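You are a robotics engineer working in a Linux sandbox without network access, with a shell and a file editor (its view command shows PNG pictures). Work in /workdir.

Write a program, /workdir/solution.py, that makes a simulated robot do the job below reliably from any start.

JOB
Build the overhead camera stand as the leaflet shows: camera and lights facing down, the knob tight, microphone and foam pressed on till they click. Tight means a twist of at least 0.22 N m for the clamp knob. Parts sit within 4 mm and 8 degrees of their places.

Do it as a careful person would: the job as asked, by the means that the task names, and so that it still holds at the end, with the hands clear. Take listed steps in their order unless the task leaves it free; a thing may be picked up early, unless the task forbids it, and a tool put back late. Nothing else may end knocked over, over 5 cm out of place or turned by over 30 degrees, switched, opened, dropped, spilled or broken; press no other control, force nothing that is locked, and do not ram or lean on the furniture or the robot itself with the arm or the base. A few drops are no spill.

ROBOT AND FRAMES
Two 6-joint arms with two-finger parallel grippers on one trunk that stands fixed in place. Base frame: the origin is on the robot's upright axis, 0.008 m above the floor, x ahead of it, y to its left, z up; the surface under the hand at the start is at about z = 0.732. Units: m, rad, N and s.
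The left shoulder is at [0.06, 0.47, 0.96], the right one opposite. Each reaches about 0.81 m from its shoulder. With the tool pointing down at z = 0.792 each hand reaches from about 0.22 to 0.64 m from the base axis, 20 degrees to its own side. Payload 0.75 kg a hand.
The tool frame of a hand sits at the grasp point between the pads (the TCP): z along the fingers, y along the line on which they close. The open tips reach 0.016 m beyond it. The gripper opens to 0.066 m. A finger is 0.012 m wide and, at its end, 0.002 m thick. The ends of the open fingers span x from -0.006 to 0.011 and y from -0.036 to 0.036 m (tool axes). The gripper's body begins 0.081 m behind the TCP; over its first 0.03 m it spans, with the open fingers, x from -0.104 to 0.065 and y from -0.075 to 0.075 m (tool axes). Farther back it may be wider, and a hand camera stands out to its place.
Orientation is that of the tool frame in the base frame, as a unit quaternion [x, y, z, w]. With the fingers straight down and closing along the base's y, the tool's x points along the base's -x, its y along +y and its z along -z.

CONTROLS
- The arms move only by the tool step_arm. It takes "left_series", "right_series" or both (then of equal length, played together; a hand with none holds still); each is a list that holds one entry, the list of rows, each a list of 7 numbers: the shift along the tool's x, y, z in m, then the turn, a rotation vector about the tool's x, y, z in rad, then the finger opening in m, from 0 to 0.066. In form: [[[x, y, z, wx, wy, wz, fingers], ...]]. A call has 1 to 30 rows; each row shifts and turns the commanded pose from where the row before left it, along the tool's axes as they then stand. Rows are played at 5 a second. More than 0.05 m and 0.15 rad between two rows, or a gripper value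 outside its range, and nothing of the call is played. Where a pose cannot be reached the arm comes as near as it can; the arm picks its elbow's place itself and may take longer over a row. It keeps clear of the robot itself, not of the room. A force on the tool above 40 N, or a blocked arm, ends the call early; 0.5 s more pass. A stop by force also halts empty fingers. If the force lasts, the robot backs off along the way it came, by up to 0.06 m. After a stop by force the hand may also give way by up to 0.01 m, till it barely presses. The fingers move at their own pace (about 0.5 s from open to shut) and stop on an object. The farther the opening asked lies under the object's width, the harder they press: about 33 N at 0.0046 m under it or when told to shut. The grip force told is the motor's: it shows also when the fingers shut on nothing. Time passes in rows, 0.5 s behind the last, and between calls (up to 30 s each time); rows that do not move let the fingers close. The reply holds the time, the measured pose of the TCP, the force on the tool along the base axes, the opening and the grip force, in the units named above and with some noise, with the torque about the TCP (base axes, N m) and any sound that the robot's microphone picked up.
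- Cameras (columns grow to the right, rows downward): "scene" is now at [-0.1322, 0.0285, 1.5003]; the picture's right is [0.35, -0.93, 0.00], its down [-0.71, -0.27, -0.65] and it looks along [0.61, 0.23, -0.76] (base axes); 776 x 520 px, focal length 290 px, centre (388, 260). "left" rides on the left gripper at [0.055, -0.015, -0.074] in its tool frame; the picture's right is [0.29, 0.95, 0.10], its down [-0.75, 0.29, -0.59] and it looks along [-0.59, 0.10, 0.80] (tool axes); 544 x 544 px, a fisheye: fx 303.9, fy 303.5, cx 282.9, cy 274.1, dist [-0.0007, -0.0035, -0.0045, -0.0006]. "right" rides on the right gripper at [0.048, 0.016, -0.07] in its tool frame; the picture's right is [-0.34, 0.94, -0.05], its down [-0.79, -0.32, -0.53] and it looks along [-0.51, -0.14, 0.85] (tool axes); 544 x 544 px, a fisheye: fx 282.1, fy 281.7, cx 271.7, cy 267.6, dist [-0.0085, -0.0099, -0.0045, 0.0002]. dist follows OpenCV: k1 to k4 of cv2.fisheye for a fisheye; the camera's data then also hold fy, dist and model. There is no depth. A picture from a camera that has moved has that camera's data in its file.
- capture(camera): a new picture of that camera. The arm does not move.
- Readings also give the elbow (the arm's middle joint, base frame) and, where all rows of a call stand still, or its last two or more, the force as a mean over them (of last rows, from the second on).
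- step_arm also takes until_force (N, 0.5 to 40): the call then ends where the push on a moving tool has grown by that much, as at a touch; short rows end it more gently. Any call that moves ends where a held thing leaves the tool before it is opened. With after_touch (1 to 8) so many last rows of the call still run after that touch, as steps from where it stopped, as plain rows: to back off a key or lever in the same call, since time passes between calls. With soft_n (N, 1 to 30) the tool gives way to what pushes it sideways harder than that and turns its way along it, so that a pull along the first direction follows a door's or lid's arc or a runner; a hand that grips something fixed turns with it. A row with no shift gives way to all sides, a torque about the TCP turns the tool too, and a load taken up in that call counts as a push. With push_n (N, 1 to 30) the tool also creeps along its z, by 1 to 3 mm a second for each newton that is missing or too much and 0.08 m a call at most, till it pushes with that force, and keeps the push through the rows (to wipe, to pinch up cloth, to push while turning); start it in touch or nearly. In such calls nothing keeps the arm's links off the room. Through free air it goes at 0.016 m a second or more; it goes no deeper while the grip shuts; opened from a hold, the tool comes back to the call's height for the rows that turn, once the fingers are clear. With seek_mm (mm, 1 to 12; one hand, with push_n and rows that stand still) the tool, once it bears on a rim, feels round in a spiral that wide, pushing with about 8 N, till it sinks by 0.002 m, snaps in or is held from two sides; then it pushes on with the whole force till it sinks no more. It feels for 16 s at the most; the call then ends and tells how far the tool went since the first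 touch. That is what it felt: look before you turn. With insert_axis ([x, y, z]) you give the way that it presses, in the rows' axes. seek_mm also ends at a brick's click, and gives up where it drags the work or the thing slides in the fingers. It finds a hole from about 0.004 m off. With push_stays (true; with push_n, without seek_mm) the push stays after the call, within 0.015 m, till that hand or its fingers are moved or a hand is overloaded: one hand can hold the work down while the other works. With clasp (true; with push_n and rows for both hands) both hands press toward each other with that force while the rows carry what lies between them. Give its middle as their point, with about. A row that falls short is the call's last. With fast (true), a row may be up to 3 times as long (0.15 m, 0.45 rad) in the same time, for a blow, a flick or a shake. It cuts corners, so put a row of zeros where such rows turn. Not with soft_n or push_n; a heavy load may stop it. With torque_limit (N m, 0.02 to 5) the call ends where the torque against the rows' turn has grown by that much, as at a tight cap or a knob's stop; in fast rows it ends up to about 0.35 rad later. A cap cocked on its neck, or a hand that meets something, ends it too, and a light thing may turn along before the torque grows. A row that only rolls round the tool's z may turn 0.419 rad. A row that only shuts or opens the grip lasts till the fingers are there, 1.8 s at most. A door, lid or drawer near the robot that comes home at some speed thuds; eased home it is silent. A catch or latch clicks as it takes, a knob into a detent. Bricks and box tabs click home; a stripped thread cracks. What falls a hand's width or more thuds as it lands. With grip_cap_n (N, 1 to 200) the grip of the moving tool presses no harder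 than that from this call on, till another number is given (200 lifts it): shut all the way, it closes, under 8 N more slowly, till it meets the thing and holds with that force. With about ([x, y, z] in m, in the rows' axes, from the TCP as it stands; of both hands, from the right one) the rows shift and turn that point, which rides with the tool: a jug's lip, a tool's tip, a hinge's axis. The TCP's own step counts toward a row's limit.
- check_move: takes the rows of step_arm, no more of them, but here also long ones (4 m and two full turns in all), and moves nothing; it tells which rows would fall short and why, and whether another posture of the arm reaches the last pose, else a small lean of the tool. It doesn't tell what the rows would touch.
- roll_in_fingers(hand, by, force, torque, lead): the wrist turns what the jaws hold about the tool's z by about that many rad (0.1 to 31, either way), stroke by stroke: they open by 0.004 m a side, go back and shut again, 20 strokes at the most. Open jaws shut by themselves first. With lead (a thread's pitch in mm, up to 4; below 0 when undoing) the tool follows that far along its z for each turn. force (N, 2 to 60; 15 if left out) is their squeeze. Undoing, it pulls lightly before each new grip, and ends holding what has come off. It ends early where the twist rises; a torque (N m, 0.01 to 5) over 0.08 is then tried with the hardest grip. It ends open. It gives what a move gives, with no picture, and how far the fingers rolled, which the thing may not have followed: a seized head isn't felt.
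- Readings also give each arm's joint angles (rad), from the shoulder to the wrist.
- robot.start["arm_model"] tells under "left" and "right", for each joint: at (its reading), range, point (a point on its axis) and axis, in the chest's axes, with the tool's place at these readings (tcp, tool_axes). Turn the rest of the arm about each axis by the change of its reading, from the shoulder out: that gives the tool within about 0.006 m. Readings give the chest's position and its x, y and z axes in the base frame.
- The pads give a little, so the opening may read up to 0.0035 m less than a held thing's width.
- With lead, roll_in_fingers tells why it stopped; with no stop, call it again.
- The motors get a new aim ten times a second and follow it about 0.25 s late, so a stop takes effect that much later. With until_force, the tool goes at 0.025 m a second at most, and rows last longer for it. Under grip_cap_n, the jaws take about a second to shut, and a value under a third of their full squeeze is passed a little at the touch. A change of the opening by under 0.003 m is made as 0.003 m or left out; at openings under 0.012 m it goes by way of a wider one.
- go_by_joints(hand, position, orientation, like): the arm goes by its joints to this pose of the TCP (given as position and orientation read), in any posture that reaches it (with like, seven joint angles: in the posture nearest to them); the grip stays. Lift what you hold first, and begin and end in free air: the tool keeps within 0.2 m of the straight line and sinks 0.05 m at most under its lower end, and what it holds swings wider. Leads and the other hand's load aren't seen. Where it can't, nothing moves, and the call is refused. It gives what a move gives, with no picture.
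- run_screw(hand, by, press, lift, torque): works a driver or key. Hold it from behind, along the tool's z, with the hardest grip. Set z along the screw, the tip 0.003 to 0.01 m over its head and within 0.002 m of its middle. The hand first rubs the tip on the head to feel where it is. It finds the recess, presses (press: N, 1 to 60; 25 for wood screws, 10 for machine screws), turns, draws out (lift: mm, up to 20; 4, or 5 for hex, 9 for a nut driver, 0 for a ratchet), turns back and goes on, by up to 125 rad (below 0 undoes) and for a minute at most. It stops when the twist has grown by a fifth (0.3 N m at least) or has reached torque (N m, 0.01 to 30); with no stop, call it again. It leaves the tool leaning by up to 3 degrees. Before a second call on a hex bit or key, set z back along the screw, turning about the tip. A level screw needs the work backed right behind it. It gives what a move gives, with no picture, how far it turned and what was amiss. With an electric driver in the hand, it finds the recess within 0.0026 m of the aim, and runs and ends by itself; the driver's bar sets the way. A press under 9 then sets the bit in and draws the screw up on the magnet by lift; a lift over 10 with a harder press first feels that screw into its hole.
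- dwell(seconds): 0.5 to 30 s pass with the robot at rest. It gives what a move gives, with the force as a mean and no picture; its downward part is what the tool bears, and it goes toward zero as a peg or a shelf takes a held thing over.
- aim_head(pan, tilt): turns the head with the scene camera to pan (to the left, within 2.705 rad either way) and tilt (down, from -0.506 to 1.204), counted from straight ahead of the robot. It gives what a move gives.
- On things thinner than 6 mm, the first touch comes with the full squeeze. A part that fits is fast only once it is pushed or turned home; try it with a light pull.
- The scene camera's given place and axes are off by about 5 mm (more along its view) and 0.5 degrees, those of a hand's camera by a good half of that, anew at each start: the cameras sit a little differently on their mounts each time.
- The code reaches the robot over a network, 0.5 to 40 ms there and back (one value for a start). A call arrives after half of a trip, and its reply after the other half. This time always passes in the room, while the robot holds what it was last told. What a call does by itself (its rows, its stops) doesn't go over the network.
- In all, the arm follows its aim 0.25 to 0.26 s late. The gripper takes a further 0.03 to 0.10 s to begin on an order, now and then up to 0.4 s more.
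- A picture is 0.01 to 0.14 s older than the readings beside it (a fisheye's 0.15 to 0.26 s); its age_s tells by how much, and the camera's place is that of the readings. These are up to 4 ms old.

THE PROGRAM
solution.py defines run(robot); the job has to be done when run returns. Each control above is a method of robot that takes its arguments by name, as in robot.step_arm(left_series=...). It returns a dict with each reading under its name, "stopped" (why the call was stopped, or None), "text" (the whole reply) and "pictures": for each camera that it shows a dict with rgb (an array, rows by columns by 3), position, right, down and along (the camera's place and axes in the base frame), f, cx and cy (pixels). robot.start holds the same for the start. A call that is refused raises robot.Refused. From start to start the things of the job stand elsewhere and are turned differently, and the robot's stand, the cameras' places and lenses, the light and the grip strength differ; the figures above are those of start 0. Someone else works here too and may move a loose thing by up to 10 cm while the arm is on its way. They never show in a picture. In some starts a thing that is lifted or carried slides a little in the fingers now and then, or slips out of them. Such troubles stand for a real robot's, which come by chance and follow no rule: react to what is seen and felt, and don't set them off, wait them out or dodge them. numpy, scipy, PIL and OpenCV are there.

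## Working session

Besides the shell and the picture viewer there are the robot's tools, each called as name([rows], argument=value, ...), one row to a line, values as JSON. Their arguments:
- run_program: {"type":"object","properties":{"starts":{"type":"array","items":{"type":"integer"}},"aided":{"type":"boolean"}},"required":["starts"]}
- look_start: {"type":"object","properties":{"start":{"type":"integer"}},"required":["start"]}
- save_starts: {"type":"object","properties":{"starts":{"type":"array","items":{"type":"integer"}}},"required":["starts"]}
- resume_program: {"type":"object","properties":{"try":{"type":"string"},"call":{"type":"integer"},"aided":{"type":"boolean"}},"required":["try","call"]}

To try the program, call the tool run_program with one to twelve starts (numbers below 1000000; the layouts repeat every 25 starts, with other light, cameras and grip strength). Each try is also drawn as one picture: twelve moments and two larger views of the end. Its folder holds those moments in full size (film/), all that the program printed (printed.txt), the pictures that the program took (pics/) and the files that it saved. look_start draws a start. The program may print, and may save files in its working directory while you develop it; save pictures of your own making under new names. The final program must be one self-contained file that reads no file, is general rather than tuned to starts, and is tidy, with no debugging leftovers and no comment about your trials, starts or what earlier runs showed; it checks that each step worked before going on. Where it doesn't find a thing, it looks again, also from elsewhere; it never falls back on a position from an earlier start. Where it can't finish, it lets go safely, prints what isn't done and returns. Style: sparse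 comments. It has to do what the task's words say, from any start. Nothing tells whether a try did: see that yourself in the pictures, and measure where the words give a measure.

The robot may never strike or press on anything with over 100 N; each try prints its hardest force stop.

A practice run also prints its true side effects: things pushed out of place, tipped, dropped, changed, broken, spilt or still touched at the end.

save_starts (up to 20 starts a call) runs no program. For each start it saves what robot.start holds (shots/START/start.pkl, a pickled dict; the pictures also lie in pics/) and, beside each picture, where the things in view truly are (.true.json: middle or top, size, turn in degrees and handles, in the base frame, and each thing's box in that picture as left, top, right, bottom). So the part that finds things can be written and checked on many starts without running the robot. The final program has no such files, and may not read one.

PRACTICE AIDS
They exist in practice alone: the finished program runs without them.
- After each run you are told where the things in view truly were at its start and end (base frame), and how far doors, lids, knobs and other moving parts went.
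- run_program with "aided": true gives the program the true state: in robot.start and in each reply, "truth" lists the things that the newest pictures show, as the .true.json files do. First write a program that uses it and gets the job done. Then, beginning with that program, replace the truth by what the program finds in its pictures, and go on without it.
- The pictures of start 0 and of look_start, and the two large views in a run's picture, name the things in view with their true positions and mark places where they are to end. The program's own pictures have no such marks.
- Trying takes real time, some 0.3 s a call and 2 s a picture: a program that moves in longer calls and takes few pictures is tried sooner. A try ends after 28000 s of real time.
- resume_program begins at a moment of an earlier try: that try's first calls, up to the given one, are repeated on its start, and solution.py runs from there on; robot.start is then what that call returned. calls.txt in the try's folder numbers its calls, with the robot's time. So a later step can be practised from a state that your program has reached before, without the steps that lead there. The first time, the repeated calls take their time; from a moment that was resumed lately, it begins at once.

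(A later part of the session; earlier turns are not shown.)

```bash
cd /workdir && cat src/j_build.py | head -420
```

```text
# ---------------------------------------------------------------- handling parts

TILTS = (-24, -16, -8, 8, 16, 24)


class Handler(Scout):
    """Plans the grasps for a part, picks it up, keeps an eye on it and puts it down."""

    def misfit(self, thing, spin=np.eye(4)):
        """How far a part is beside its seat, above it and turned against it."""
        seat, T = self.seat(thing) @ spin, thing.pose
        D = inv(seat) @ T @ inv(thing.nearest(seat)) @ seat
        return norm(D[:2, 3]), D[2, 3], norm(rotvec(D[:3, :3])) if thing.kind.keyed else angle(D[:3, 2], Z)

    def engaged(self, thing):
        """How far the part has to rise to be clear of its seat."""
        aside, above, _ = self.misfit(thing)
        return max(0, thing.kind.heights[0] * self.world.scale - above) if aside < 0.015 and above > -0.01 else 0

    def goals(self, thing):
        """The places at which a part may be let go: in its seat, or with one edge in it if it then tips home."""
        (rise, _, drop), seat, points = thing.kind.heights * self.world.scale, self.seat(thing), thing.shape.points
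        places = [Place(thing, seat @ S, rise, drop) for S in spins(24)[:4 if thing.kind.sides == 6 else 1]]
        for tilt in TILTS if thing.kind.tips else ():
            R = rot(tilt * DEG * X)
            T = seat @ turned(np.eye(4), R, points[(points @ R[2]).argmin()])
            places.append(Place(thing, T, rise, rise * abs(tilt) / 45, 2 + abs(tilt) / 10))
        return places

    def stops(self, thing, rests):
        """Free places on the base and the board where a part can be put down and gripped anew."""
        space, places = Space(self.world, self.arms[0], [thing], alone=True), []
        on_base = np.array([(x, y, 12) for x in (-60, 0, 60) for y in (-75, -120)]) * self.world.scale * MM
        on_board = [(x, y, 0) for x in np.arange(-0.3, 0.31, 0.02) for y in np.linspace(-0.115, 0.115, 11)]
        spots = np.vstack([apply(self.base.pose, on_base), apply(self.board.pose, on_board)])
        spots = spots[space.clearance(spots[:, None] + 0.025 * Z, 0) > 0.022]
        costs = 3.1 - 12 * sum(space.clearance(spots[:, None] + height * Z, 0) for height in (0.06, 0.15, 0.22))
        costs += 4 * norm(spots[:, :2] - [0.4, 0], axis=1) + ramp(apply(inv(self.board.pose), spots)[:, 1], -0.03, -0.13)
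        corners = load_balls(thing, np.eye(4))[:, :3]
        for R in rests:
            count = 1 if abs(R[2, 2]) > 0.99 and not thing.kind.sides else 9
            for T in thing.around(np.zeros(3), spins(count)[:, :3, :3] @ R):
                T = moved(T, spots - apply(T, thing.shape.points)[:, 2].min() * Z)
                outline = apply(T, corners[::1 + len(corners) // 60])
                outline[..., 2] = spots[:, 2:] + 0.012
                open_costs = np.where(space.clearance(outline, 0) > 0.0105, costs, np.inf)
                for _ in range(5 if count > 1 else 32):
                    i = open_costs.argmin()
                    if np.isfinite(open_costs[i]):
                        places.append(Place(thing, T[i], cost=costs[i]))
                    open_costs[norm(spots - spots[i], axis=1) < (0.12 if count > 1 else 0.055)] = np.inf
        return places

    def plan(self, thing):
        """The stances that bring a part from where it is to its seat, if there are any."""
        def uprightness(R):
            return (R @ thing.twins[:, :3, :3])[:, 2, 2].max()

        rests, stops = sorted(thing.rests, key=lambda R: -round(uprightness(R), 1)), []
        rests = rests[:1] + [R for R in rests[1:] if uprightness(R) > -0.5 and uprightness(thing.pose[:3, :3]) < 0.8]
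        for rough, enough in ((False, 12), (False, 30), (True, np.inf)):
            planner = Planner(self.world, thing, self.goals(thing), stops, self.engaged(thing), rough)
            if planner.solve() < enough:
                break
            stops = stops or self.stops(thing, rests)
        log("plan", thing.name, [(s.arm.name, s.T[:3, 3], "lean %.0f" % (angle((s.T @ s.grasp.T)[:3, 2], -Z) / DEG), "w %.0f" % (s.grasp.width / MM), round(float(s.cost), 1)) for s in planner.stances])
        return planner.stances

    def examine(self, thing):
        """Makes sure from close by how a loose part lies, and looks for it again if it is gone."""
        distance = 0.14 + 0.7 * thing.shape.radius
        for count, (elevation, side) in enumerate(((65, 0.7), (45, -0.7), (75, -0.7), (50, 0.7))):
            if not self.find([thing]):
                break
            view = self.look(thing.middle, distance, elevation=elevation * DEG)
            self.scan(view, thing)
            if self.recognise(view, thing, thing.middle, 0.025, [thing.pose], 0.47):
                bearing = heading(thing.middle - view.pose[:3, 3]) + side
                view = self.look(thing.middle, distance, elevation=(110 - elevation) * DEG, bearing=bearing)
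                self.scan(view, thing)
                if self.track(view, thing) is not False and (count == 3 or not self.disputed(view, thing)):
                    return True
            self.world.forget(thing)
            self.scan(view)
        return False

    def approach(self, stance, T):
        self.park(self.other(stance.arm))
        self.go(stance.arm, stance.arm.joints(T, stance.q), spread=False)

    def grip(self, thing, stance):
        world, arm, grasp = self.world, stance.arm, stance.grasp

        def aim(back):
            return thing.pose @ thing.twins[stance.twin] @ grasp.T @ pose(p=-back * Z)

        thing.tried.append(grasp.T)
        thing.clicked = False
        arm.set_fingers(stance.opening)
        self.approach(stance, aim(2.2 * stance.hover))
        seen = []
        for back in (stance.hover, 0):
            world.loosen(thing, doubt_of(1.5 * MM, 0.015))
            seen.append(self.track(world.capture(arm), thing))
            if seen[-1] is False and not any(seen):
                raise Trouble(f"the {thing.name} isn't where it was")
            arm.glide(aim(back))
        if not any(arm.settle(aim(0), PINCH, 0.7 * k * MM, k * MM, 0.015 * k, 4) for k in (1, 2.5)):
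            raise Trouble(f"the fingers don't get round the {thing.name}")
        log_arm(arm, "at part", arm.error(aim(0), PINCH) * 1000)
        if self.engaged(thing):
            arm.set_fingers(0, force=5)
        arm.set_fingers(0)
        log_arm(arm, "closed", grasp.width * 1000)
        if not (0.3 if thing.kind.soft or not grasp.firm else 0.78) * grasp.width < arm.width < grasp.width + 3 * MM:
            raise Trouble(f"the fingers didn't close well on the {thing.name}")
        thing.trail.append(np.r_[thing.middle[:2], world.table_height + 0.02])
        world.put(thing, thing.pose, doubt_of(1.5 * MM, 0.03), arm)
        arm.grasp = grasp

    def lift(self, thing, height):
        arm, engaged = thing.parent, self.engaged(thing)
        arm.glide(moved(arm.pose, (engaged + height) * (self.seat(thing)[:3, 2] if engaged else Z)), free=not engaged)
        self.check_hold(thing)

    def check_hold(self, thing):
        """Sights a part in the fingers, where it may have slid or turned, and returns the view."""
        world, arm = self.world, thing.parent
        if arm.width < 2 * MM:
            raise Trouble(f"the {thing.name} slipped out")
        view = world.capture(arm)
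        world.loosen(thing, doubt_of(0.6 * MM, 0.015), apply(inv(thing.local), PINCH))
        swings = np.r_[0, np.linspace(-1.6, 1.6, 16)]
        self.track(view, thing, [turned(thing.pose, rot(a * arm.pose[:3, 1]), arm.pinch) for a in swings])
        closing = thing.local[1, :3]
        square = unit(closing.round() if thing.kind.keyed else closing * [1, 1, 0])
        if arm.grasp.firm and angle(square, closing) < 0.2:
            information = np.pad(np.eye(3) - np.outer(closing, closing), (3, 0)) / 0.02 ** 2
            world.pin(thing, np.r_[0, 0, 0, np.cross(square, closing)], information)
        return view

    def lower(self, thing, aim, goal, stride, force=5):
        """Lowers a held part step by step to the goal, or till it bears on something, and returns its height."""
        arm, wanted = thing.parent, np.inf
        while (height := -arm.error(aim(0), thing.local[:3, 3])[2]) > goal and not thing.clicked:
            if height > wanted and (arm.force[2] > force or height - wanted > (1.5 + force) * MM):
                break
            wanted = wanted - 2.5 * MM if height > wanted + 3 * MM else min(wanted - 2 * MM, max(height - stride, goal - MM))
            arm.glide(aim(wanted), 0.03, free=False)
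            log_arm(arm, "h %.1f" % (wanted / MM), arm.error(aim(wanted), thing.local[:3, 3]) * 1000)
        return height

    def release(self, thing, stance, T, parent=None):
        arm = stance.arm
        arm.relax()
        self.world.put(thing, T, doubt_of(1.5 * MM, 0.025), parent)
        arm.set_fingers(stance.opening)
        arm.glide(arm.pose @ pose(p=-2.2 * stance.hover * Z))

    def set_down(self, thing, stance):
        def aim(height):
            return moved(stance.T, height * Z) @ inv(thing.local)

        self.approach(stance, aim(stance.hover))
        self.scan(self.check_hold(thing))
        self.keep_to(stance, aim(stance.hover))
        self.lower(thing, aim, -1.5 * MM, 8 * MM, 3.5)
        self.release(thing, stance, thing.pose)

    def keep_to(self, stance, T):
        """Goes to an aim that was corrected by sight, unless it has changed too much for the plan to hold."""
        error = stance.arm.error(T, PINCH)
        if norm(error[:3]) > 0.03 or norm(error[3:]) > 0.15:
            raise Trouble(f"the {stance.arm.held.name} or its place has shifted")
        stance.arm.glide(T)

    def put_aside(self, thing):
        """Puts a held part down wherever it can be done."""
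        thing.parent.grasp.firm = True
        for rests in (thing.rests, [(DOWN @ thing.local)[:3, :3]]):
            planner = Planner(self.world, thing, self.stops(thing, rests))
            if planner.solve() < np.inf:
                return self.set_down(thing, planner.stances[0])
        raise Trouble(f"there is no room to put the {thing.name} down")

    def recover(self):
        """Brings the hands into free air after a mishap, and finds out what they still hold."""
        for arm in self.arms:
            thing, arm.intent = arm.held, []
            with contextlib.suppress(Trouble):
                arm.resync()
                if thing:
                    aside, above, _ = self.misfit(thing)
                    rise, mouth, _ = thing.kind.heights
                    if aside < 0.015 and -0.01 < above < (mouth - 4 * MM if arm.width > 2 * MM else rise + 0.02):
                        self.world.put(thing, thing.pose, doubt_of(2 * MM, 0.03), self.carrier(thing))
                    elif arm.width <= 2 * MM:
                        self.world.forget(thing)
                if not arm.held and not arm.opening:
                    arm.set_fingers(arm.width + 0.01)
                cramped = Space(self.world, arm).around_arm(arm.q) < 8 * MM
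                if arm.held:
                    self.lift(thing, 0.012 * cramped)
                elif cramped:
                    arm.glide(arm.pose @ pose(p=-0.025 * Z))


# ---------------------------------------------------------------- building

LOOSE = ["battery", "weight", "camera", "first light", "second light"]
STEPS = [["post"], ["yoke"], ["spacer"], ["boom"], ["washer"], ["knob"], LOOSE, ["microphone"], ["foam"]]
PROBES = np.vstack([np.zeros((3, 3)), 0.7 * spins(6)[[0, 2, 4, 1, 3, 5], :3, 0], 1.4 * spins(12)[1::2, :3, 0]]) * MM
THREAD = 1.25 * MM / (2 * np.pi)
TIGHT = 0.4


class Insertion:
    """Sights a held part over its seat with both hands' cameras, feels it in, lets go and checks it."""

    def __init__(self, builder, thing, stance):
        self.builder, self.world, self.thing, self.stance, self.arm = builder, builder.world, thing, stance, stance.arm
        self.rise, self.drop, self.mouth = stance.place.rise, stance.place.drop, thing.kind.heights[1] * self.world.scale
        self.spin, self.aside, self.cameras = inv(builder.seat(thing)) @ stance.place.T, np.zeros(3), [self.arm]
        self.world.put(thing, thing.pose @ inv(thing.twins[stance.twin]), doubt_of(MM, 0.02), self.arm)

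    def aim(self, height):
        return self.builder.seat(self.thing) @ pose(p=self.aside + height * Z) @ self.spin @ inv(self.thing.local)

    def lower(self, goal, stride, force):
        return self.builder.lower(self.thing, self.aim, goal, stride, force)

    def watch(self):
        """Brings the other hand's camera to see the seat from a new side."""
        arm, other, last = self.arm, self.builder.other(self.arm), self.cameras[-1]
        point = apply(self.builder.seat(self.thing), self.mouth * Z)
        arm.intent = [arm.joints(T, arm.q) for T in (self.aim(self.rise / 2), self.aim(0), self.aim(0) @ pose(p=-0.045 * Z))]
        with contextlib.suppress(Trouble):
            self.builder.position(other, point, 0.13, elevation=25 * DEG, across=unit(point - last.eye(last.q)[:3, 3]))
            self.cameras = [arm, other]
        arm.intent = []

    def sight(self, needed=True):
        builder, thing = self.builder, self.thing
        builder.unsettle()
        seen = builder.sight_stand(builder.check_hold(thing))
        for view in map(self.world.capture, self.cameras[1:]):
            seen += builder.sight_stand(view)
            builder.track(view, thing)
        if True not in seen and (needed or False in seen):
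            builder.find_stand()
            raise Trouble("the stand isn't where it was")

    def sunk_below(self, height):
        self.builder.sight_stand(self.builder.check_hold(self.thing))
        aside, above, askew = self.builder.misfit(self.thing, self.spin)
        log("   entered %.1f %.1f %.1f" % (aside / MM, above / MM, askew / DEG))
        return above < height and aside < 3 * MM and askew < 5 * DEG

    def enter(self, level):
        """Probes round the aim till the part sinks past a level at which it may catch."""
        thing, arm, rim = self.thing, self.arm, level
        stiff = thing.kind.clicks or thing is self.builder.knob
        for count, self.aside in enumerate(PROBES):
            self.builder.keep_to(self.stance, self.aim(rim + 4 * MM))
            if count % 3 == 2:
                self.watch()
            self.sight()
            self.builder.keep_to(self.stance, self.aim(rim + 2.5 * MM))
            arm.settle(self.aim(rim + 2 * MM), thing.local[:3, 3], (0.35 if level == self.mouth else 1) * MM, 1.5 * MM, 0.01)
            log_arm(arm, "over %.1f" % (rim / MM), self.aside * 1000, arm.error(self.aim(rim + 2 * MM), thing.local[:3, 3]) * 1000)
            height = self.lower(rim - 2.7 * MM, 4 * MM, 8 if stiff else 5)
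            if thing.clicked or height < rim - 1.9 * MM and self.sunk_below(rim - 1.7 * MM):
                if level > self.mouth:
                    return
                self.lower(self.drop + 2 * MM, 12 * MM, 7)
                self.lower(self.drop - 0.7 * MM, 3 * MM, 3.5)
                if stiff or self.sunk_below(max(0.6 * level, level - 0.01, self.drop + MM)):
                    return
            rim = np.clip(height, rim, level + 1.5 * MM)
            arm.glide(moved(arm.pose, 6 * MM * Z), free=False)
        raise Trouble(f"the {thing.name} doesn't go in")

    def carry_out(self):
        builder, thing, stance = self.builder, self.thing, self.stance
        builder.approach(stance, self.aim(self.rise + stance.hover))
        self.sight(needed=False)
        for height in (stance.hover, 8 * MM):
            builder.keep_to(stance, self.aim(self.rise + height))
        self.watch()
        for level in sorted({self.rise, self.mouth}, reverse=True):
            self.enter(level)
        if thing.kind.clicks:
            builder.press(thing, 3 * MM)
        rest = builder.misfit(thing)[1] if thing is builder.knob else 0
        T = builder.seat(thing) @ moved(turn(2, heading(self.spin[:3, 0])), rest * Z)
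        builder.release(thing, stance, T, builder.carrier(thing))
        builder.inspect(thing, self.cameras)


class Builder(Handler):
    def __init__(self, robot):
        super().__init__(robot)
        self.knob, self.done = self.things["knob"], []

    def unsettle(self):
        """Allows for what a touch may have done to the stand."""
        self.world.loosen(self.base, doubt_of([MM, MM, 0], [0, 0, 0.008]))
        for thing in self.stand()[1:]:
            self.world.loosen(thing, doubt_of(0.15 * MM, [0.003, 0.003, 0.012]), np.zeros(3))
            change = gap(thing.pose, thing.nearest(self.seat(thing)))
            if thing.name in self.done and norm(change[:3]) < 3 * MM:
                self.world.pin(thing, change, doubt_of(1 / (0.6 * MM), 0))

    def sight_stand(self, view, leave_out=None):
        return [self.track(view, thing) for thing in self.stand() if thing is not leave_out]

    def find_stand(self):
        for distance in (0.26, 0.36):
            view = self.look(self.base.middle, distance, elevation=45 * DEG)
            if self.recognise(view, self.base, self.base.middle, 0.11, [self.base.pose], 0.5):
                return

    def seated(self, thing):
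        aside, above, askew = self.misfit(thing)
        log("  misfit", thing.name, "%.1f %.1f %.1f" % (aside / MM, above / MM, askew / DEG))
        return aside < 3 * MM and -4 * MM < above < (11.5 if thing is self.knob else 2.4) * MM and askew < 6 * DEG

    def placed(self, thing):
        return thing in self.stand() and self.seated(thing)

    def inspect(self, thing, cameras=()):
        """Looks at a part from two sides, and tells whether it sits in its place."""
        def views():
            yield from map(self.world.capture, cameras)
            for arm, elevation in zip(self.arms * 2, (35, 35, 65, 65)):
                with contextlib.suppress(Trouble):
                    yield self.look(thing.middle, 0.14 + 0.5 * thing.shape.radius, [arm], elevation=elevation * DEG)

        heights, seen = np.arange(0, thing.kind.heights[0] + 0.01, 0.012), []
        for view in views():
            self.unsettle()
            self.sight_stand(view, thing)
            seen.append(self.track(view, thing, [thing.pose, *moved(self.seat(thing), heights[:, None] * Z)]))
            if seen.count(True) > 1 and self.seated(thing):
                return True
        if True not in seen and (False in seen or thing.name not in self.done):
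            self.world.forget(thing)
        return self.placed(thing)

    def locate(self, thing):
        """Looks for a part on the table, and then at its seat."""
        if self.examine(thing) and not self.seated(thing):
            return
        self.world.put(thing, thing.pose if thing.known else self.seat(thing), doubt_of(2 * MM, 0.03), self.carrier(thing))
        self.inspect(thing)

    def press(self, thing, slide):
        """Presses a held part home, harder and harder till it clicks."""
        arm = thing.parent
        for force in range(6, 40, 4):
            if not thing.clicked and arm.force[2] < 31:
                arm.push(thing.middle, -force * self.seat(thing)[:3, 2])
                log_arm(arm, "press %d" % force, np.array(self.misfit(thing)) * 1000)
                aside, above, _ = self.misfit(thing)
                if not thing.clicked and (aside > 6 * MM or above < -slide):
                    raise Trouble(f"the {thing.name} gives way without a click")

    def advance(self, thing):
        """Takes a part one move nearer to its seat."""
        if thing.parent not in self.arms:
            stances, unpressed = self.plan(thing), self.placed(thing)
            if not stances:
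                raise Trouble("no grasp brings it to its place")
            self.grip(thing, stances[0])
            if unpressed:
                self.press(thing, 8 * MM)
                self.release(thing, stances[0], thing.pose, self.carrier(thing))
                return self.inspect(thing)
            self.lift(thing, stances[0].hover)
            log("   in hand vs plan", gap(inv(thing.twins[stances[0].twin] @ stances[0].grasp.T), thing.local) * 1000)
        stances = self.plan(thing)
        if not stances:
            self.put_aside(thing)
        elif len(stances) > 1:
            self.set_down(thing, stances[0])
        else:
            Insertion(self, thing, stances[0]).carry_out()

    def mount(self, thing):
        """Brings a part to its seat, and starts over from wherever a mishap leaves it."""
        reason, patience, retries = "it didn't stay in its place", 14, 0
        while not (self.placed(thing) and thing.clicked >= thing.kind.clicks):
            if patience <= 0:
                raise Trouble(f"the {thing.name} isn't mounted: {reason}")
            patience -= 1
            log_checkpoint(self, thing.name)
            retries = retries + 1 if thing.parent in self.arms else 0
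            try:
                if retries == 2:
                    self.put_aside(thing)
                if not (thing.known and thing.parent):
                    self.locate(thing)
                if thing.known:
                    self.advance(thing)
                else:
                    reason, patience = "it can't be found", patience - 6
            except Trouble as trouble:
                reason = str(trouble)
                log("TROUBLE", reason)
                thing.tried += 2 * thing.tried[-1:]
                self.recover()
                if thing in self.stand():
                    self.inspect(thing)

    def plan_strokes(self):
        """The arm, grasp and headings with which the knob turns the farthest in one go."""
        best, centre = (0, None), pose(p=self.knob.pose[:3, 3])
        for arm, lean in itertools.product(self.arms, np.arange(-60, 61, 10) * DEG):
```

```bash
cd /workdir && sed -n 55,100p src/i_find.py; sed -n 420,540p src/j_build.py
```

```text
def search(world, view, thing, seeds, reach, doubt=doubt_of(6 * MM, 0.2)):
    """The best match near any of the seed poses, which may be off to the side by reach. The first wins a near tie."""
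    world.obscure(view, thing)
    shape, seeds, up = thing.shape, inv(view.pose) @ np.array(list(seeds)), view.pose[2, :3]
    pixel = norm(apply(seeds[0], shape.middle)) / view.focal[0]
    blur = 2 if shape.radius > 45 * pixel and reach > 0.01 and view.lens is not None else 1
    A = adjoint(pose(p=shape.middle))
    large = shape.radius > 0.05 and thing.kind.seat and reach > 0.015
    schedules = ((4, 3, 2), (9, 6, 3, 2), (25, 15, 15, 9, 6, 3, 2))[:3 if large else 2]

    def slide(M):
        match = view.slide(shape, M, int(min(reach / pixel, 100)), blur)
        before, after = apply(M, shape.middle), apply(match.M, shape.middle)
        if unit(after) @ up < -0.45:
            match.M = moved(match.M, after * (before @ up / (after @ up) - 1))
        return match

    def refine(starts):
        matches = [view.fit(shape, M, M, A @ doubt @ A.T, reaches) for M in starts for reaches in schedules]
        for match in matches:
            match.score *= min(1, 1.8 * match.count / (1 + len(shape.seen_from(inv(match.M)[:3, 3]))))
        return max(matches, key=lambda match: match.merit * (1.06 if match in matches[:2] else 1))

    slid = sorted(map(slide, seeds), key=lambda match: -match.score)
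    by_face = {tuple((up @ match.M[:3, :3]).round()): match for match in slid[::-1] if match.score > 0.5 * slid[0].score}
    best = refine([seeds[0]] + [match.M for match in dict.fromkeys([*slid[:5], *by_face.values()])])
    if 0.25 < best.score < 0.7 and doubt[3, 3] > 0.01:
        middle = apply(best.M, shape.middle)
        nearer = [moved(best.M, -share * middle) for share in (0.05, 0.1, 0.15, 0.2) if large]
        best = refine([best.M] + [turned(best.M, rot(0.4 * axis), middle) for axis in spins(6)[:, :3, 0]] + nearer)
    return best


LEVEL = doubt_of([0.015, 0.015, 0.02], [0.002, 0.002, 0.1])
FLAT = doubt_of([2 * MM, 2 * MM, 0.2 * MM], [3e-4, 3e-4, 0.005])
PLAIN_FIRST = ("yoke", "boom", "battery", "weight", "foam", "camera", "post", "first light", "second light",
               "microphone", "spacer", "knob", "washer")


class Scout:
    """Moves the cameras about, finds the things and keeps track of them."""

    def __init__(self, robot):
        self.robot, self.arms = robot, [Arm(robot, "left", 1), Arm(robot, "right", -1)]
        self.things = {name: Thing(name, kind) for name, kind in KIT.items()}
        for arm, lean in itertools.product(self.arms, np.arange(-60, 61, 10) * DEG):
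            grasp = pose(p=14 * MM * self.world.scale * Z) @ turn(1, lean) @ DOWN @ pose(p=-PINCH)
            yaws = np.arange(6.3, -6.3, -0.1)
            tools = centre @ turn(2, yaws) @ grasp
            q = arm.postures(moved(tools, 0.012 * Z))[:, 0]
            good = (strain(q) < 4) & (Space(self.world, arm, [self.knob], alone=True).around_hand(tools, WIDEST) > 3 * MM)
            good[1:] &= abs(np.diff(q, axis=0)).max(1) < 0.25
            for run in np.split(np.arange(len(yaws)), np.flatnonzero(~good)):
                if len(run) > 5 and (worth := len(run) / (1 + 0.4 * strain(q[run[1:]]).mean() + abs(lean))) > best[0]:
                    best = worth, (arm, grasp, yaws[run[1:]], q[run[1:]])
        if not best[0]:
            raise Trouble("no hand can turn the knob")
        log("strokes", best[1][0].name, angle(best[1][1][:3, 2], -Z) / DEG, len(best[1][2]))
        return best[1]

    def stroke(self, arm, grasp, yaws, twists):
        """Grips the knob, turns it through the headings and tells whether it has come tight."""
        world, knob, post = self.world, self.knob, self.carrier(self.knob)

        def aim(yaw, height=0.0):
            return pose(swing(Z, post.pose[:3, 2]), knob.pose[:3, 3] + height * Z) @ turn(2, yaw) @ grasp

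        view = world.capture(arm)
        self.unsettle()
        self.sight_stand(view, knob)
        if not self.track(view, knob, knob.pose @ spins(24)[:4]) or not self.seated(knob):
            raise Trouble("the knob isn't where it was")
        arm.glide(aim(yaws[0]))
        arm.settle(aim(yaws[0]), PINCH, 0.7 * MM, 1.5 * MM, 0.015, 3)
        arm.set_fingers(0)
        log_arm(arm, "knob", arm.error(aim(yaws[0]), PINCH) * 1000)
        if not 0.024 < arm.width < 0.037:
            raise Trouble("the fingers didn't close well on the knob")
        at, rises = 0, [0]
        while at < len(yaws) - 1 and not (tight := rises[-1] > TIGHT or min(rises[-5:]) > 0.7 * TIGHT):
            at = min(at + (1 if rises[-1] > 0.15 else 4), len(yaws) - 1)
            arm.glide(aim(yaws[at], (yaws[at] - yaws[0]) * THREAD - 2 * MM), 0.06, free=False)
            twists.append((arm.torque + np.cross(arm.pose[:3, 3] - knob.middle, arm.force))[2])
            rises.append(twists[-1] - np.median(twists))
        log("   twists", np.median(twists), (np.array(rises) * 100).astype(int).tolist(), "F", arm.force * 1.0)
        arm.relax()
        arm.set_fingers(WIDEST)
        swept = yaws[at] - yaws[0]
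        world.put(knob, knob.pose @ moved(turn(2, swept), swept * THREAD * Z), doubt_of(0.6 * MM, [0.01, 0.01, 0.1]), post)
        arm.glide(aim(yaws[at], 0.012))
        if not tight:
            arm.travel(arm.postures(aim(yaws[at::-1], 0.012))[::-1][::5][::-1, 0])
        return tight

    def tighten(self):
        reason, twists = "it keeps turning", [0.07] * 5
        for _ in range(4):
            log_checkpoint(self, "tighten")
            try:
                arm, grasp, yaws, q = self.plan_strokes()
                self.park(self.other(arm))
                arm.set_fingers(WIDEST)
                self.go(arm, q[0])
                for _ in range(int(62 / np.ptp(yaws)) + 1):
                    if self.stroke(arm, grasp, yaws, twists):
                        if self.inspect(self.knob, [arm]) and self.misfit(self.knob)[1] < 3 * MM:
                            return
                        raise Trouble("it sticks before it is down")
            except Trouble as trouble:
                reason = str(trouble)
                log("TROUBLE", reason)
                self.recover()
                if not (self.knob.known and self.inspect(self.knob)):
                    self.mount(self.knob)
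        raise Trouble(f"the knob isn't tight: {reason}")

    def review(self):
        """Looks over the parts that merely lie in their seats, and marks those as undone that have left them."""
        self.park(*self.arms)
        for arm in self.arms:
            with contextlib.suppress(Trouble):
                self.position(arm, self.things["yoke"].middle, 0.22, elevation=35 * DEG)
        for thing in map(self.things.get, LOOSE):
            self.inspect(thing, self.arms)
            if not thing.known or (np.abs(self.misfit(thing)) > [5 * MM, 4 * MM, 8 * DEG]).any():
                self.done.remove(thing.name)

    def build(self):
        """Takes the leaflet's steps in their order."""
        sought = self.parts
        for steps in (STEPS[:-2], STEPS):
            for _ in range(3):
                pending = [self.things[name] for step in steps for name in step if name not in self.done]
                for thing in pending:
                    self.find(sought)
                    sought = [part for part in sought if part.known]
                    self.mount(thing)
                    if thing is self.knob:
                        self.tighten()
                    self.done.append(thing.name)
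                if pending:
                    self.review()
            if len(self.done) < sum(map(len, steps)):
                raise Trouble("parts keep leaving their seats")

    def withdraw(self):
        for arm in self.arms * 2:
            try:
                if arm.held:
                    self.put_aside(arm.held)
                self.park(arm)
            except Trouble:
                self.recover()


def run(robot):
    builder = Builder(robot)
    try:
        builder.prepare()
        builder.build()
    except Trouble as trouble:
        print(f"Stopped: {trouble}.")
    builder.withdraw()
    left = [name for step in STEPS for name in step if name not in builder.done]
    print("Not done: " + ", ".join(left) + "." if left else "The stand is built.")
```

```bash
cd /workdir && cat src/c_parts.py; cat dev/an62.py dev/ck.py dev/ed.py
```

```text
# ---------------------------------------------------------------- the kit
# Sizes in mm. Each part's z is up as built, its y points to the stand's rear and its origin is at its foot.

COLOURS = ("dark", "pale", "red", "orange", "yellow", "green", "blue", "steel")


def draw_board(m):
    m.box(-400, 400, -160, 160, -8, 0, foot=False)
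    ribs = [(x, y, 20, 3) for x in (-350, -190) for y in (36, 82)] + [(x, 108, 4, 12) for x in (-330, -210)]
    for x, y, a, b in ribs + [(180, 63, 18, 3), (180, -110, 30, 3), (279, -103, 6, 15), (325, -103, 2, 15)]:
        m.box(x - a, x + a, y - b, y + b, 0.7, 8)
    m.round(8, 0, 7, -235, -30, rims=())


def draw_leaflet(m):
    face = unit([0, -270, 130])
    corners = [(-213, 0, 0), (213, 0, 0), (213, 130, 270), (-213, 130, 270)]
    for a, b in zip(corners, np.roll(corners, -1, 0)):
        m.segment(a, b, face, face)
    m.solid(corners + [(-213, 196, 0), (213, 196, 0)])
    m.paint("pale", [(x, 130 * u, 270 * u) for x in (-195, -100, 0, 100, 195) for u in (0.06, 0.3, 0.6, 0.85)], face)


def draw_base(m):
    m.outline(-10.1, 10.1, -10.1, 10.1, 66.1, sunk=True)
    for x in range(-80, 81, 20):
        m.segment((x, -144, 12), (x, -20, 12), line=True)
    for y in range(-132, -31, 20):
        m.segment((-92, y, 12), (92, y, 12), line=True)
    m.fillet = 1
    m.box(-99.85, 99.85, -151.8, 27.8, 2.1, 12)
    m.box(-18.8, 18.8, -18.8, 18.8, 12, 67.7, foot=False)
    m.tray(62, 0, 28.6, 19.6, 12, 18.7)
    m.paint("dark", [(x, y, 12) for x in (-90, -50, 50, 90) for y in (-142, -82, -42, 23)])


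def draw_post(m):
    m.box(-10, 10, -10, 10, 0, 150.3)
    m.box(-6, 6, -6, 6, 150.3, 207, foot=False)
    m.round(3.75, 207, 222.7, rims=(1,))
    for side in spins(4)[:, :3, 0]:
        m.paint("steel", [(10 if z < 150 else 6) * side + z * Z for z in range(8, 205, 16)], side)


def draw_hub(m, height, colour):
    m.box(-13.95, 13.95, -13.95, 13.95, 0.3, height - 0.3)
    for z, face in ((0.3, -1), (height - 0.3, 1)):
        m.outline(-6.15, 6.15, -6.15, 6.15, z, face)
        m.paint_ring(colour, 11, z, face, n=8)
    for side in spins(4)[:, :3, 0]:
        m.paint(colour, [14 * side + k * np.cross(side, Z) + height / 2 * Z for k in (-8, 8)], side)


def draw_yoke(m):
    draw_hub(m, 22, "red")
    m.box(-92, 92, -28, -13.95, 0.3, 7.4)
    for k in (-1, 1):
        m.box(68 * k, 92 * k, -53, -28, 0.3, 7.4)
        m.box(58 * k, 102 * k, -97, -53, 0.3, 7.4)
        for z, face in ((0.3, -1), (7.4, 1)):
            m.circle(80 * k, -75, 15.45, z, face)
            m.paint("red", [(x * k, y, z) for x, y in ((25, -21), (55, -21), (80, -21), (80, -45), (64, -91),
                                                      (96, -91), (64, -59), (96, -59))], face * Z)


def draw_boom(m):
    draw_hub(m, 22, "blue")
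    m.box(-12, 12, 13.95, 69.7, 0.3, 7.6)
    m.box(-12, 12, -76.2, -13.95, 0.3, 7.6)
    m.box(-32.8, 32.8, -123.8, -76.2, 0.3, 7)
    m.round(3.6, 7.6, 31.3, y=56, rims=(1,))
    m.round(3.2, 7.6, 17, y=-48, rims=(1,))
    m.tray(0, -100, 32.8, 23.8, 7, 13.6)
    for z, face in ((0.3, -1), (7.6, 1)):
        m.circle(12, -100, 12.45, min(z, 7), face)
        m.paint("blue", [(x, y, z) for x in (-8, 8) for y in (64, 30, -30, -65)]
                + [(-22, -88, z), (-22, -112, z), (-8, -100, z), (24, -116, z), (24, -84, z)], face * Z)


def draw_spacer(m):
    draw_hub(m, 14, "dark")


def draw_ring(m, radius, height, bore, colour):
    m.round(radius, 0, height)
    m.paint_ring(colour, radius, height / 2, 0)
    for z, face in ((0, -1), (height, 1)):
        m.circle(0, 0, bore, z, face)
        m.paint_ring(colour, 0.7 * radius, z, face)


def draw_washer(m):
    draw_ring(m, 12, 3, 4.3, "steel")


def draw_weight(m):
    draw_ring(m, 18.9, 17.9, 4.5, "yellow")


def draw_knob(m):
    m.prism(17 * spins(6)[:, :2, 0], 8, 20)
    m.round(9, 0, 8, rims=(-1,))
    m.circle(0, 0, 4.15, 20)
    m.paint_ring("dark", 10, 20)
    m.paint_ring("dark", 12, 8, -1)
    m.paint_ring("dark", 14.8, 14, 0, n=6)


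def draw_puck(m):
    m.round(20, 9.7, 27.8, rims=(-1,))
    m.circle(0, 0, 15.2, 9.7, -1)
    m.circle(0, 0, 5.1, 28.2)
    m.fillet = 1.5
    m.round(15.05, 0, 9.7, rims=(-1,))
    m.fillet = 2.7
    m.circle(0, 0, 20, 27.8, wall=1)
    m.paint_ring("dark", 13, 27.8)
    m.paint_ring("dark", 20, 18, 0)
    m.paint_ring("yellow", 2, 28, n=4)
    m.paint_ring("pale", 14.8, 4, 0)
    m.paint_ring("pale", 8, 0, -1)


def draw_battery(m):
    m.outline(-10.1, 10.1, -4.65, 4.65, 18.2)
    m.fillet = 2.1
    m.box(-25, 25, -16, 16, 0, 18)
    for colour, z, face in (("pale", 18.2, 1), ("green", 0, -1)):
        m.paint(colour, [(x, y, z) for x in np.linspace(-7, 7, 6) for y in (-2, 0, 2)], face * Z)
    for k in (-1, 1):
        m.paint("green", [(x, y, 9 + 9 * k) for x in (-18, 0, 18) for y in (-11, 11)], k * Z)
        m.paint("green", [(x, 16 * k, 9) for x in (-18, 0, 18)], k * Y)
        m.paint("green", [(25 * k, y, 9) for y in (-9, 9)], k * X)


def draw_camera(m):
    m.round(11.7, 0, 7, x=12, rims=(-1,))
    m.outline(-25, 16.2, -16.1, 16.1, 30.9)
    m.circle(22.35, 8.9, 3.15, 30.9)
    m.fillet = 2.1
    m.box(-29, 29, -20, 20, 7, 30.5)
    m.paint("dark", [(x, y, 31) for x in (-21, -5, 10) for y in (-10, 10)])
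    m.paint("pale", [(22, y, 30.5) for y in (-14, -8, -2)])
    m.paint_ring("red", 0.5, 31, x=22.35, y=8.9, n=2)
    for k in (-1, 1):
        m.paint("pale", [(x, 20 * k, 20) for x in (-18, 0, 18)], k * Y)
        m.paint("pale", [(29 * k, y, 20) for y in (-10, 10)], k * X)
        m.paint("pale", [(x, 10 * k, 7) for x in (-22, -10)], -Z)


def draw_microphone(m):
    m.round(9, 0, 26)
    m.round(5.9, 26, 37, rims=(-1,))
    m.round(5.9, 37, 39, top=4, rims=(1,))
    m.circle(0, 0, 3.6, 0, -1)
    for colour, radius, z in (("pale", 9, 6), ("pale", 9, 19), ("dark", 5.9, 30), ("dark", 5.9, 35)):
        m.paint_ring(colour, radius, z, 0)
    m.paint_ring("dark", 2, 39, n=3)


def draw_foam(m):
    m.round(12, 18.5, 23.6, top=9.2, rims=(1,))
    m.circle(0, 0, 6.25, 0, -1)
    m.fillet = 0.8
    m.round(12, 0, 18.5, rims=(-1,))
    for radius, z, face in ((12, 5, 0), (12, 15, 0), (5, 23.6, 1), (9, 0, -1)):
        m.paint_ring("orange", radius, z, face)


def finger_shape(opening):
    m = Shape(1, 1.5)
    for k in (-1, 1):
        a, b, c, d, e, f, g, h, *root = (np.array([x, k * (y + opening / MM / 2), z]) for x, y, z in (
            (-1.5, -0.1, 16), (8.6, -0.1, 16), (-17.6, 4.3, -30), (17.2, 4.8, -30), (8.6, 1.45, 16), (17.2, 22.7, -30),
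            (-1.5, 1.45, 16), (-17.6, 22.7, -30), (-24, 2, -54), (-24, 24, -54), (22, 2, -42), (22, 25, -42),
            (30, 0, -53), (30, 24, -53), (24, 0, -80), (24, 24, -80)))
        flank = unit(np.cross(Y, b - d))
        m.segment(a, c, -k * Y, -X)
        m.segment(b, d, -k * Y, flank)
        m.segment(e, f, flank, k * unit(np.cross(e - f, X)))
        m.segment(a, b, -k * Y, Z)
        m.solid([a, b, c, d, e, f, g, h])
        m.solid([c, d, f, h] + root[:4])
        m.solid(root)
    return m.finish(prune=False)


class Kind:
    """What a part looks like, where it goes and how it may be held.

    seat: the part that carries it and its place there; rise: how far above that it first meets its seat,
    of which lead is a loose fit; drop: how far above its seat it has to be let go; clicks: it is a push fit;
    sides: turns about z that leave it the same (0: round); flips: it fits either way up;
    floors: how many of its solids are too flat to hide anything; soft: it squashes in the grip;
    grips: middle, closing axis and width of each pinch, with how far the fingertips reach past the middle;
    shoulders: pinches that can't slide down when the part is pressed; tips: it may be set in one edge first.
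    """

    def __init__(self, draw, colours, seat=None, rise=0, sides=1, grips=(), flips=False, pitch=1.5,
                 lead=0, drop=0, clicks=False, floors=0, soft=False, shoulders=(), tips=False):
        self.draw, self.seat, self.sides, self.grips, self.pitch = draw, seat, sides, grips, pitch
        self.heights, self.clicks, self.floors = np.array([rise, rise - lead, drop]) * MM, clicks, floors
        self.colours = [COLOURS.index(colour) for colour in colours.split()]
        self.keyed, self.soft, self.shoulders, self.tips = sides in (1, 2, 4), soft, shoulders, tips
        self.twins = spins(sides or 24)
        if flips:
            self.twins = np.concatenate([self.twins, self.twins @ turn(0, np.pi)])


HUB_GRIPS = [((0, -1, 12), X, 28, 7), ((0, 0, 16), Y, 28, 4), ((0, 0, 17), X, 28, 2)]
PUCK_GRIPS = [((0, 0, 19), Y, 40, 4), ((0, 0, 22), Y, 40, 2)]
KIT = {
    "board": Kind(draw_board, "", pitch=5, floors=12),
    "leaflet": Kind(draw_leaflet, "pale", pitch=7),
    "base": Kind(draw_base, "dark", pitch=3, floors=1),
    "post": Kind(draw_post, "pale", ("base", 0, 0, 12), 55.5, 4,
                 [((0, 0, z), Y, 20, b) for z, b in ((100, 6), (125, 6), (78, 5), (110, 2), (140, 2), (50, 2), (25, 2))],
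                 pitch=2.5),
    "yoke": Kind(draw_yoke, "red", ("post", 0, 0, 150.2), 72.8, 1,
                 HUB_GRIPS + [((x, -21, 4), Y, 14, 2) for x in (-40, 40)], pitch=3, lead=16),
    "spacer": Kind(draw_spacer, "dark", ("post", 0, 0, 172.3), 50.7, 4, [((0, 0, 7), Y, 28, 2), ((0, 0, 11), Y, 28, 1)],
                   flips=True, lead=16),
    "boom": Kind(draw_boom, "blue", ("post", 0, 0, 186.4), 36.6, 1,
                 HUB_GRIPS + [((0, y, 4), X, 24, 2) for y in (-30, -62)], pitch=2.5, lead=16),
    "washer": Kind(draw_washer, "pale", ("post", 0, 0, 208.4), 14.6, 0, [((0, 0, 1.5), Y, 24, b) for b in (2.5, 0.9)],
                   flips=True, drop=4),
    "knob": Kind(draw_knob, "dark", ("post", 0, 0, 211.4), 11.6, 6,
                 [((0, 0, z), axis, 33.5, b) for z, b in ((14, 5), (16, 2)) for axis in (Y, X)]),
    "battery": Kind(draw_battery, "green", ("base", 62, 0, 13.8), 5.2, 2,
                    [((0, 0, 11), Y, 32, 2), ((0, 0, 12), X, 50, 2)] + [((x, 0, 13), Y, 32, 2) for x in (-16, 16)]
                    + [((0, y, 13), X, 50, 2) for y in (-10, 10)], tips=True),
    "first light": Kind(draw_puck, "dark", ("yoke", 80, -75, -2.2), 9.5, 0, PUCK_GRIPS),
    "second light": Kind(draw_puck, "dark", ("yoke", -80, -75, -2.2), 9.5, 0, PUCK_GRIPS),
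    "weight": Kind(draw_weight, "yellow", ("boom", 0, 56, 8), 24, 0, [((0, 0, 9), Y, 38, 3), ((0, 0, 13), Y, 38, 2)],
                   flips=True),
    "camera": Kind(draw_camera, "pale dark", ("boom", 0, -100, 1), 6.8, 1,
                   [((0, 0, 22), Y, 40, 4), ((0, 0, 23), X, 58, 4)] + [((x, 0, 24), Y, 40, 3) for x in (-15, 15)]),
    "microphone": Kind(draw_microphone, "pale dark", ("boom", 0, -48, 8), 10, 0,
                       [((0, 0, z), Y, 18, b) for z, b in ((16, 4), (20, 2), (8, 2))], clicks=True,
                       shoulders=[((0, 0, z), Y, 11.8, b) for z, b in ((32, 4), (34, 4), (35, 2))]),
    "foam": Kind(draw_foam, "orange", ("microphone", 0, 0, 26.7), 12.3, 0, [((0, 0, 12), Y, 24, 5), ((0, 0, 15), Y, 24, 2)],
                 clicks=True, soft=True),
}
exec(open('/workdir/dev/ck.py').read())
run='032_start120';b=ck(run,126);ims=[];N=[(145,(.605,.036,.755)),(155,(.549,-.042,.755)),(161,(.585,.226,.755)),(201,(.512,.023,.765)),(201,(.569,.069,.755)),(205,(.569,.069,.755)),(231,(.605,-.006,.755)),(237,(.58,.04,.755))];tags=[]
t=b.things['post']
for n,p in N:
    v=pic(b,run,n);t0=time.time();m=search(b.world,v,t,list(lying(t,np.array(p))),.06);T=v.pose@m.M
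    print(n,'%.2f'%m.score,m.count,apply(inv(b.base.pose)@T,t.shape.middle)*1000,(inv(b.base.pose)@T)[:3,2],'%.1fs'%(time.time()-t0))
    im=(255*(v.rgb/255.)**.75).astype('u1')
    for u in v.edges(t.shape,m.M)[1]: cv2.circle(im,(int(u[0]),int(u[1])),1,(0,255,0),-1)
    ims.append(im);tags.append('%d %.2f'%(n,m.score))
mont(ims,(370,370),tags=tags)
exec(open('/workdir/dev/data.py').read())
sys.path.insert(0,'/workdir/dev');import replay
def ck(run,n):
    n=max(int(os.path.basename(f)[:-4]) for f in glob.glob('/workdir/runs/%s/ck/*.pkl'%run) if int(os.path.basename(f)[:-4])<=n)
    class U(pickle.Unpickler):
        def persistent_load(s,i): return None if i=='robot' else KIT[i[1:]] if i[0]=='K' else globals()[i[1:]]
    b=U(open('/workdir/runs/%s/ck/%d.pkl'%(run,n),'rb')).load();b.world.redraw();return b
@functools.lru_cache(4)
def rec(run): return replay.load('/workdir/runs/'+run)
def pic(b,run,n):
    R=rec(run);n=next(i for i in range(n,len(R)) if R[i][0]=='capture');c=R[n][1]['camera'];k=sum(isinstance(r,dict) and c in r['pictures'] for _,_,r in R[:n])
    f=sorted(glob.glob('/workdir/runs/%s/pics/*_%s.png'%(run,c)),key=lambda f:int(os.path.basename(f).split('_')[0]))[k];p=dict(R[n][2]['pictures'][c],rgb=cv2.imread(f)[...,::-1].copy())
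    for a in b.arms:
        a.read(next(r for _,_,r in R[n::-1] if isinstance(r,dict) and a.name+'_joint angles' in r))
    class F:
        def capture(camera): return {'pictures':{c:p}}
        def dwell(seconds): return b.arms[0].reply
    b.world.robot=F;v=b.world.capture(b.world.head if c=='scene' else b.arms[c=='right']);v.rgb=p['rgb'];return v
def overlay(b,v,things,size=500):
    im=cv2.resize((255*(v.rgb/255.)**.75).astype('u1'),None,fx=2,fy=2,interpolation=cv2.INTER_CUBIC)
    for t in things:
        if t.known:
            for u in v.edges(t.shape,b.world.expect(v,t)[0])[1]: cv2.circle(im,(int(u[0]*32+8),int(u[1]*32+8)),20,(0,255,0),-1,cv2.LINE_AA,4)
    return im
_ck=ck
def ck(run,n):
    b=_ck(run,n);b.world.rest=None
    for a in b.arms: a.signs=np.array([-a.side,1,1,-a.side,1,-a.side])
    return b
def mview(o):
    class C: q=None;white=o['white']
    rgb=cv2.imread(o['meta']['file'])[...,::-1].copy();v=View(dict(o['meta'],rgb=rgb),C);v.rgb=rgb;v.blockers=np.split(o['blockers'].astype(float),np.cumsum(o['sizes'])[:-1]);return v
def crop(v,uvs,size=370,pad=14):
    al=uvs[0];c=(al.min(0)+al.max(0))/2;r=np.ptp(al,axis=0).max()/2+pad;z=size/2/r
    im=cv2.warpAffine((255*(v.rgb/255.)**.7).astype('u1'),np.array([[z,0,size/2-z*c[0]],[0,z,size/2-z*c[1]]]),(size,size),flags=cv2.INTER_CUBIC)
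    for uv,col in zip(uvs,((255,0,255),(0,255,255))):
        for u in (uv-c)*z+size/2: cv2.circle(im,(int(u[0]*16),int(u[1]*16)),12,col,-1,cv2.LINE_AA,4)
    return im
def shape_of(name,scale,draw=None):
    m=Shape(scale,KIT[name].pitch);(draw or KIT[name].draw)(m);return m.finish()
def dumps(): return [dict(o,run=os.path.basename(f)[2:-4]) for f in sorted(glob.glob('/workdir/tmp/m_*.pkl')) for o in pickle.load(open(f,'rb'))]
_ck2=ck
def ck(run,n):
    b=_ck2(run,n)
    if not hasattr(b.world,'room'): b.world.board=b.board; b.world.room=[DECK]
    return b
def ed(f,*pairs):
    p='/workdir/'+(f if '/' in f else 'src/'+f);s=open(p).read()
    for a,b in zip(pairs[::2],pairs[1::2]):
        assert s.count(a)==1,(f,s.count(a),a)
        s=s.replace(a,b)
    open(p,'w').write(s)
def between(f,a,b,new):
    p='/workdir/'+(f if '/' in f else 'src/'+f);s=open(p).read();assert s.count(a)==1,(f,s.count(a),a)
    i=s.index(a);j=s.index(b,i+1) if b else len(s)
    open(p,'w').write(s[:i]+new+s[j:])
```

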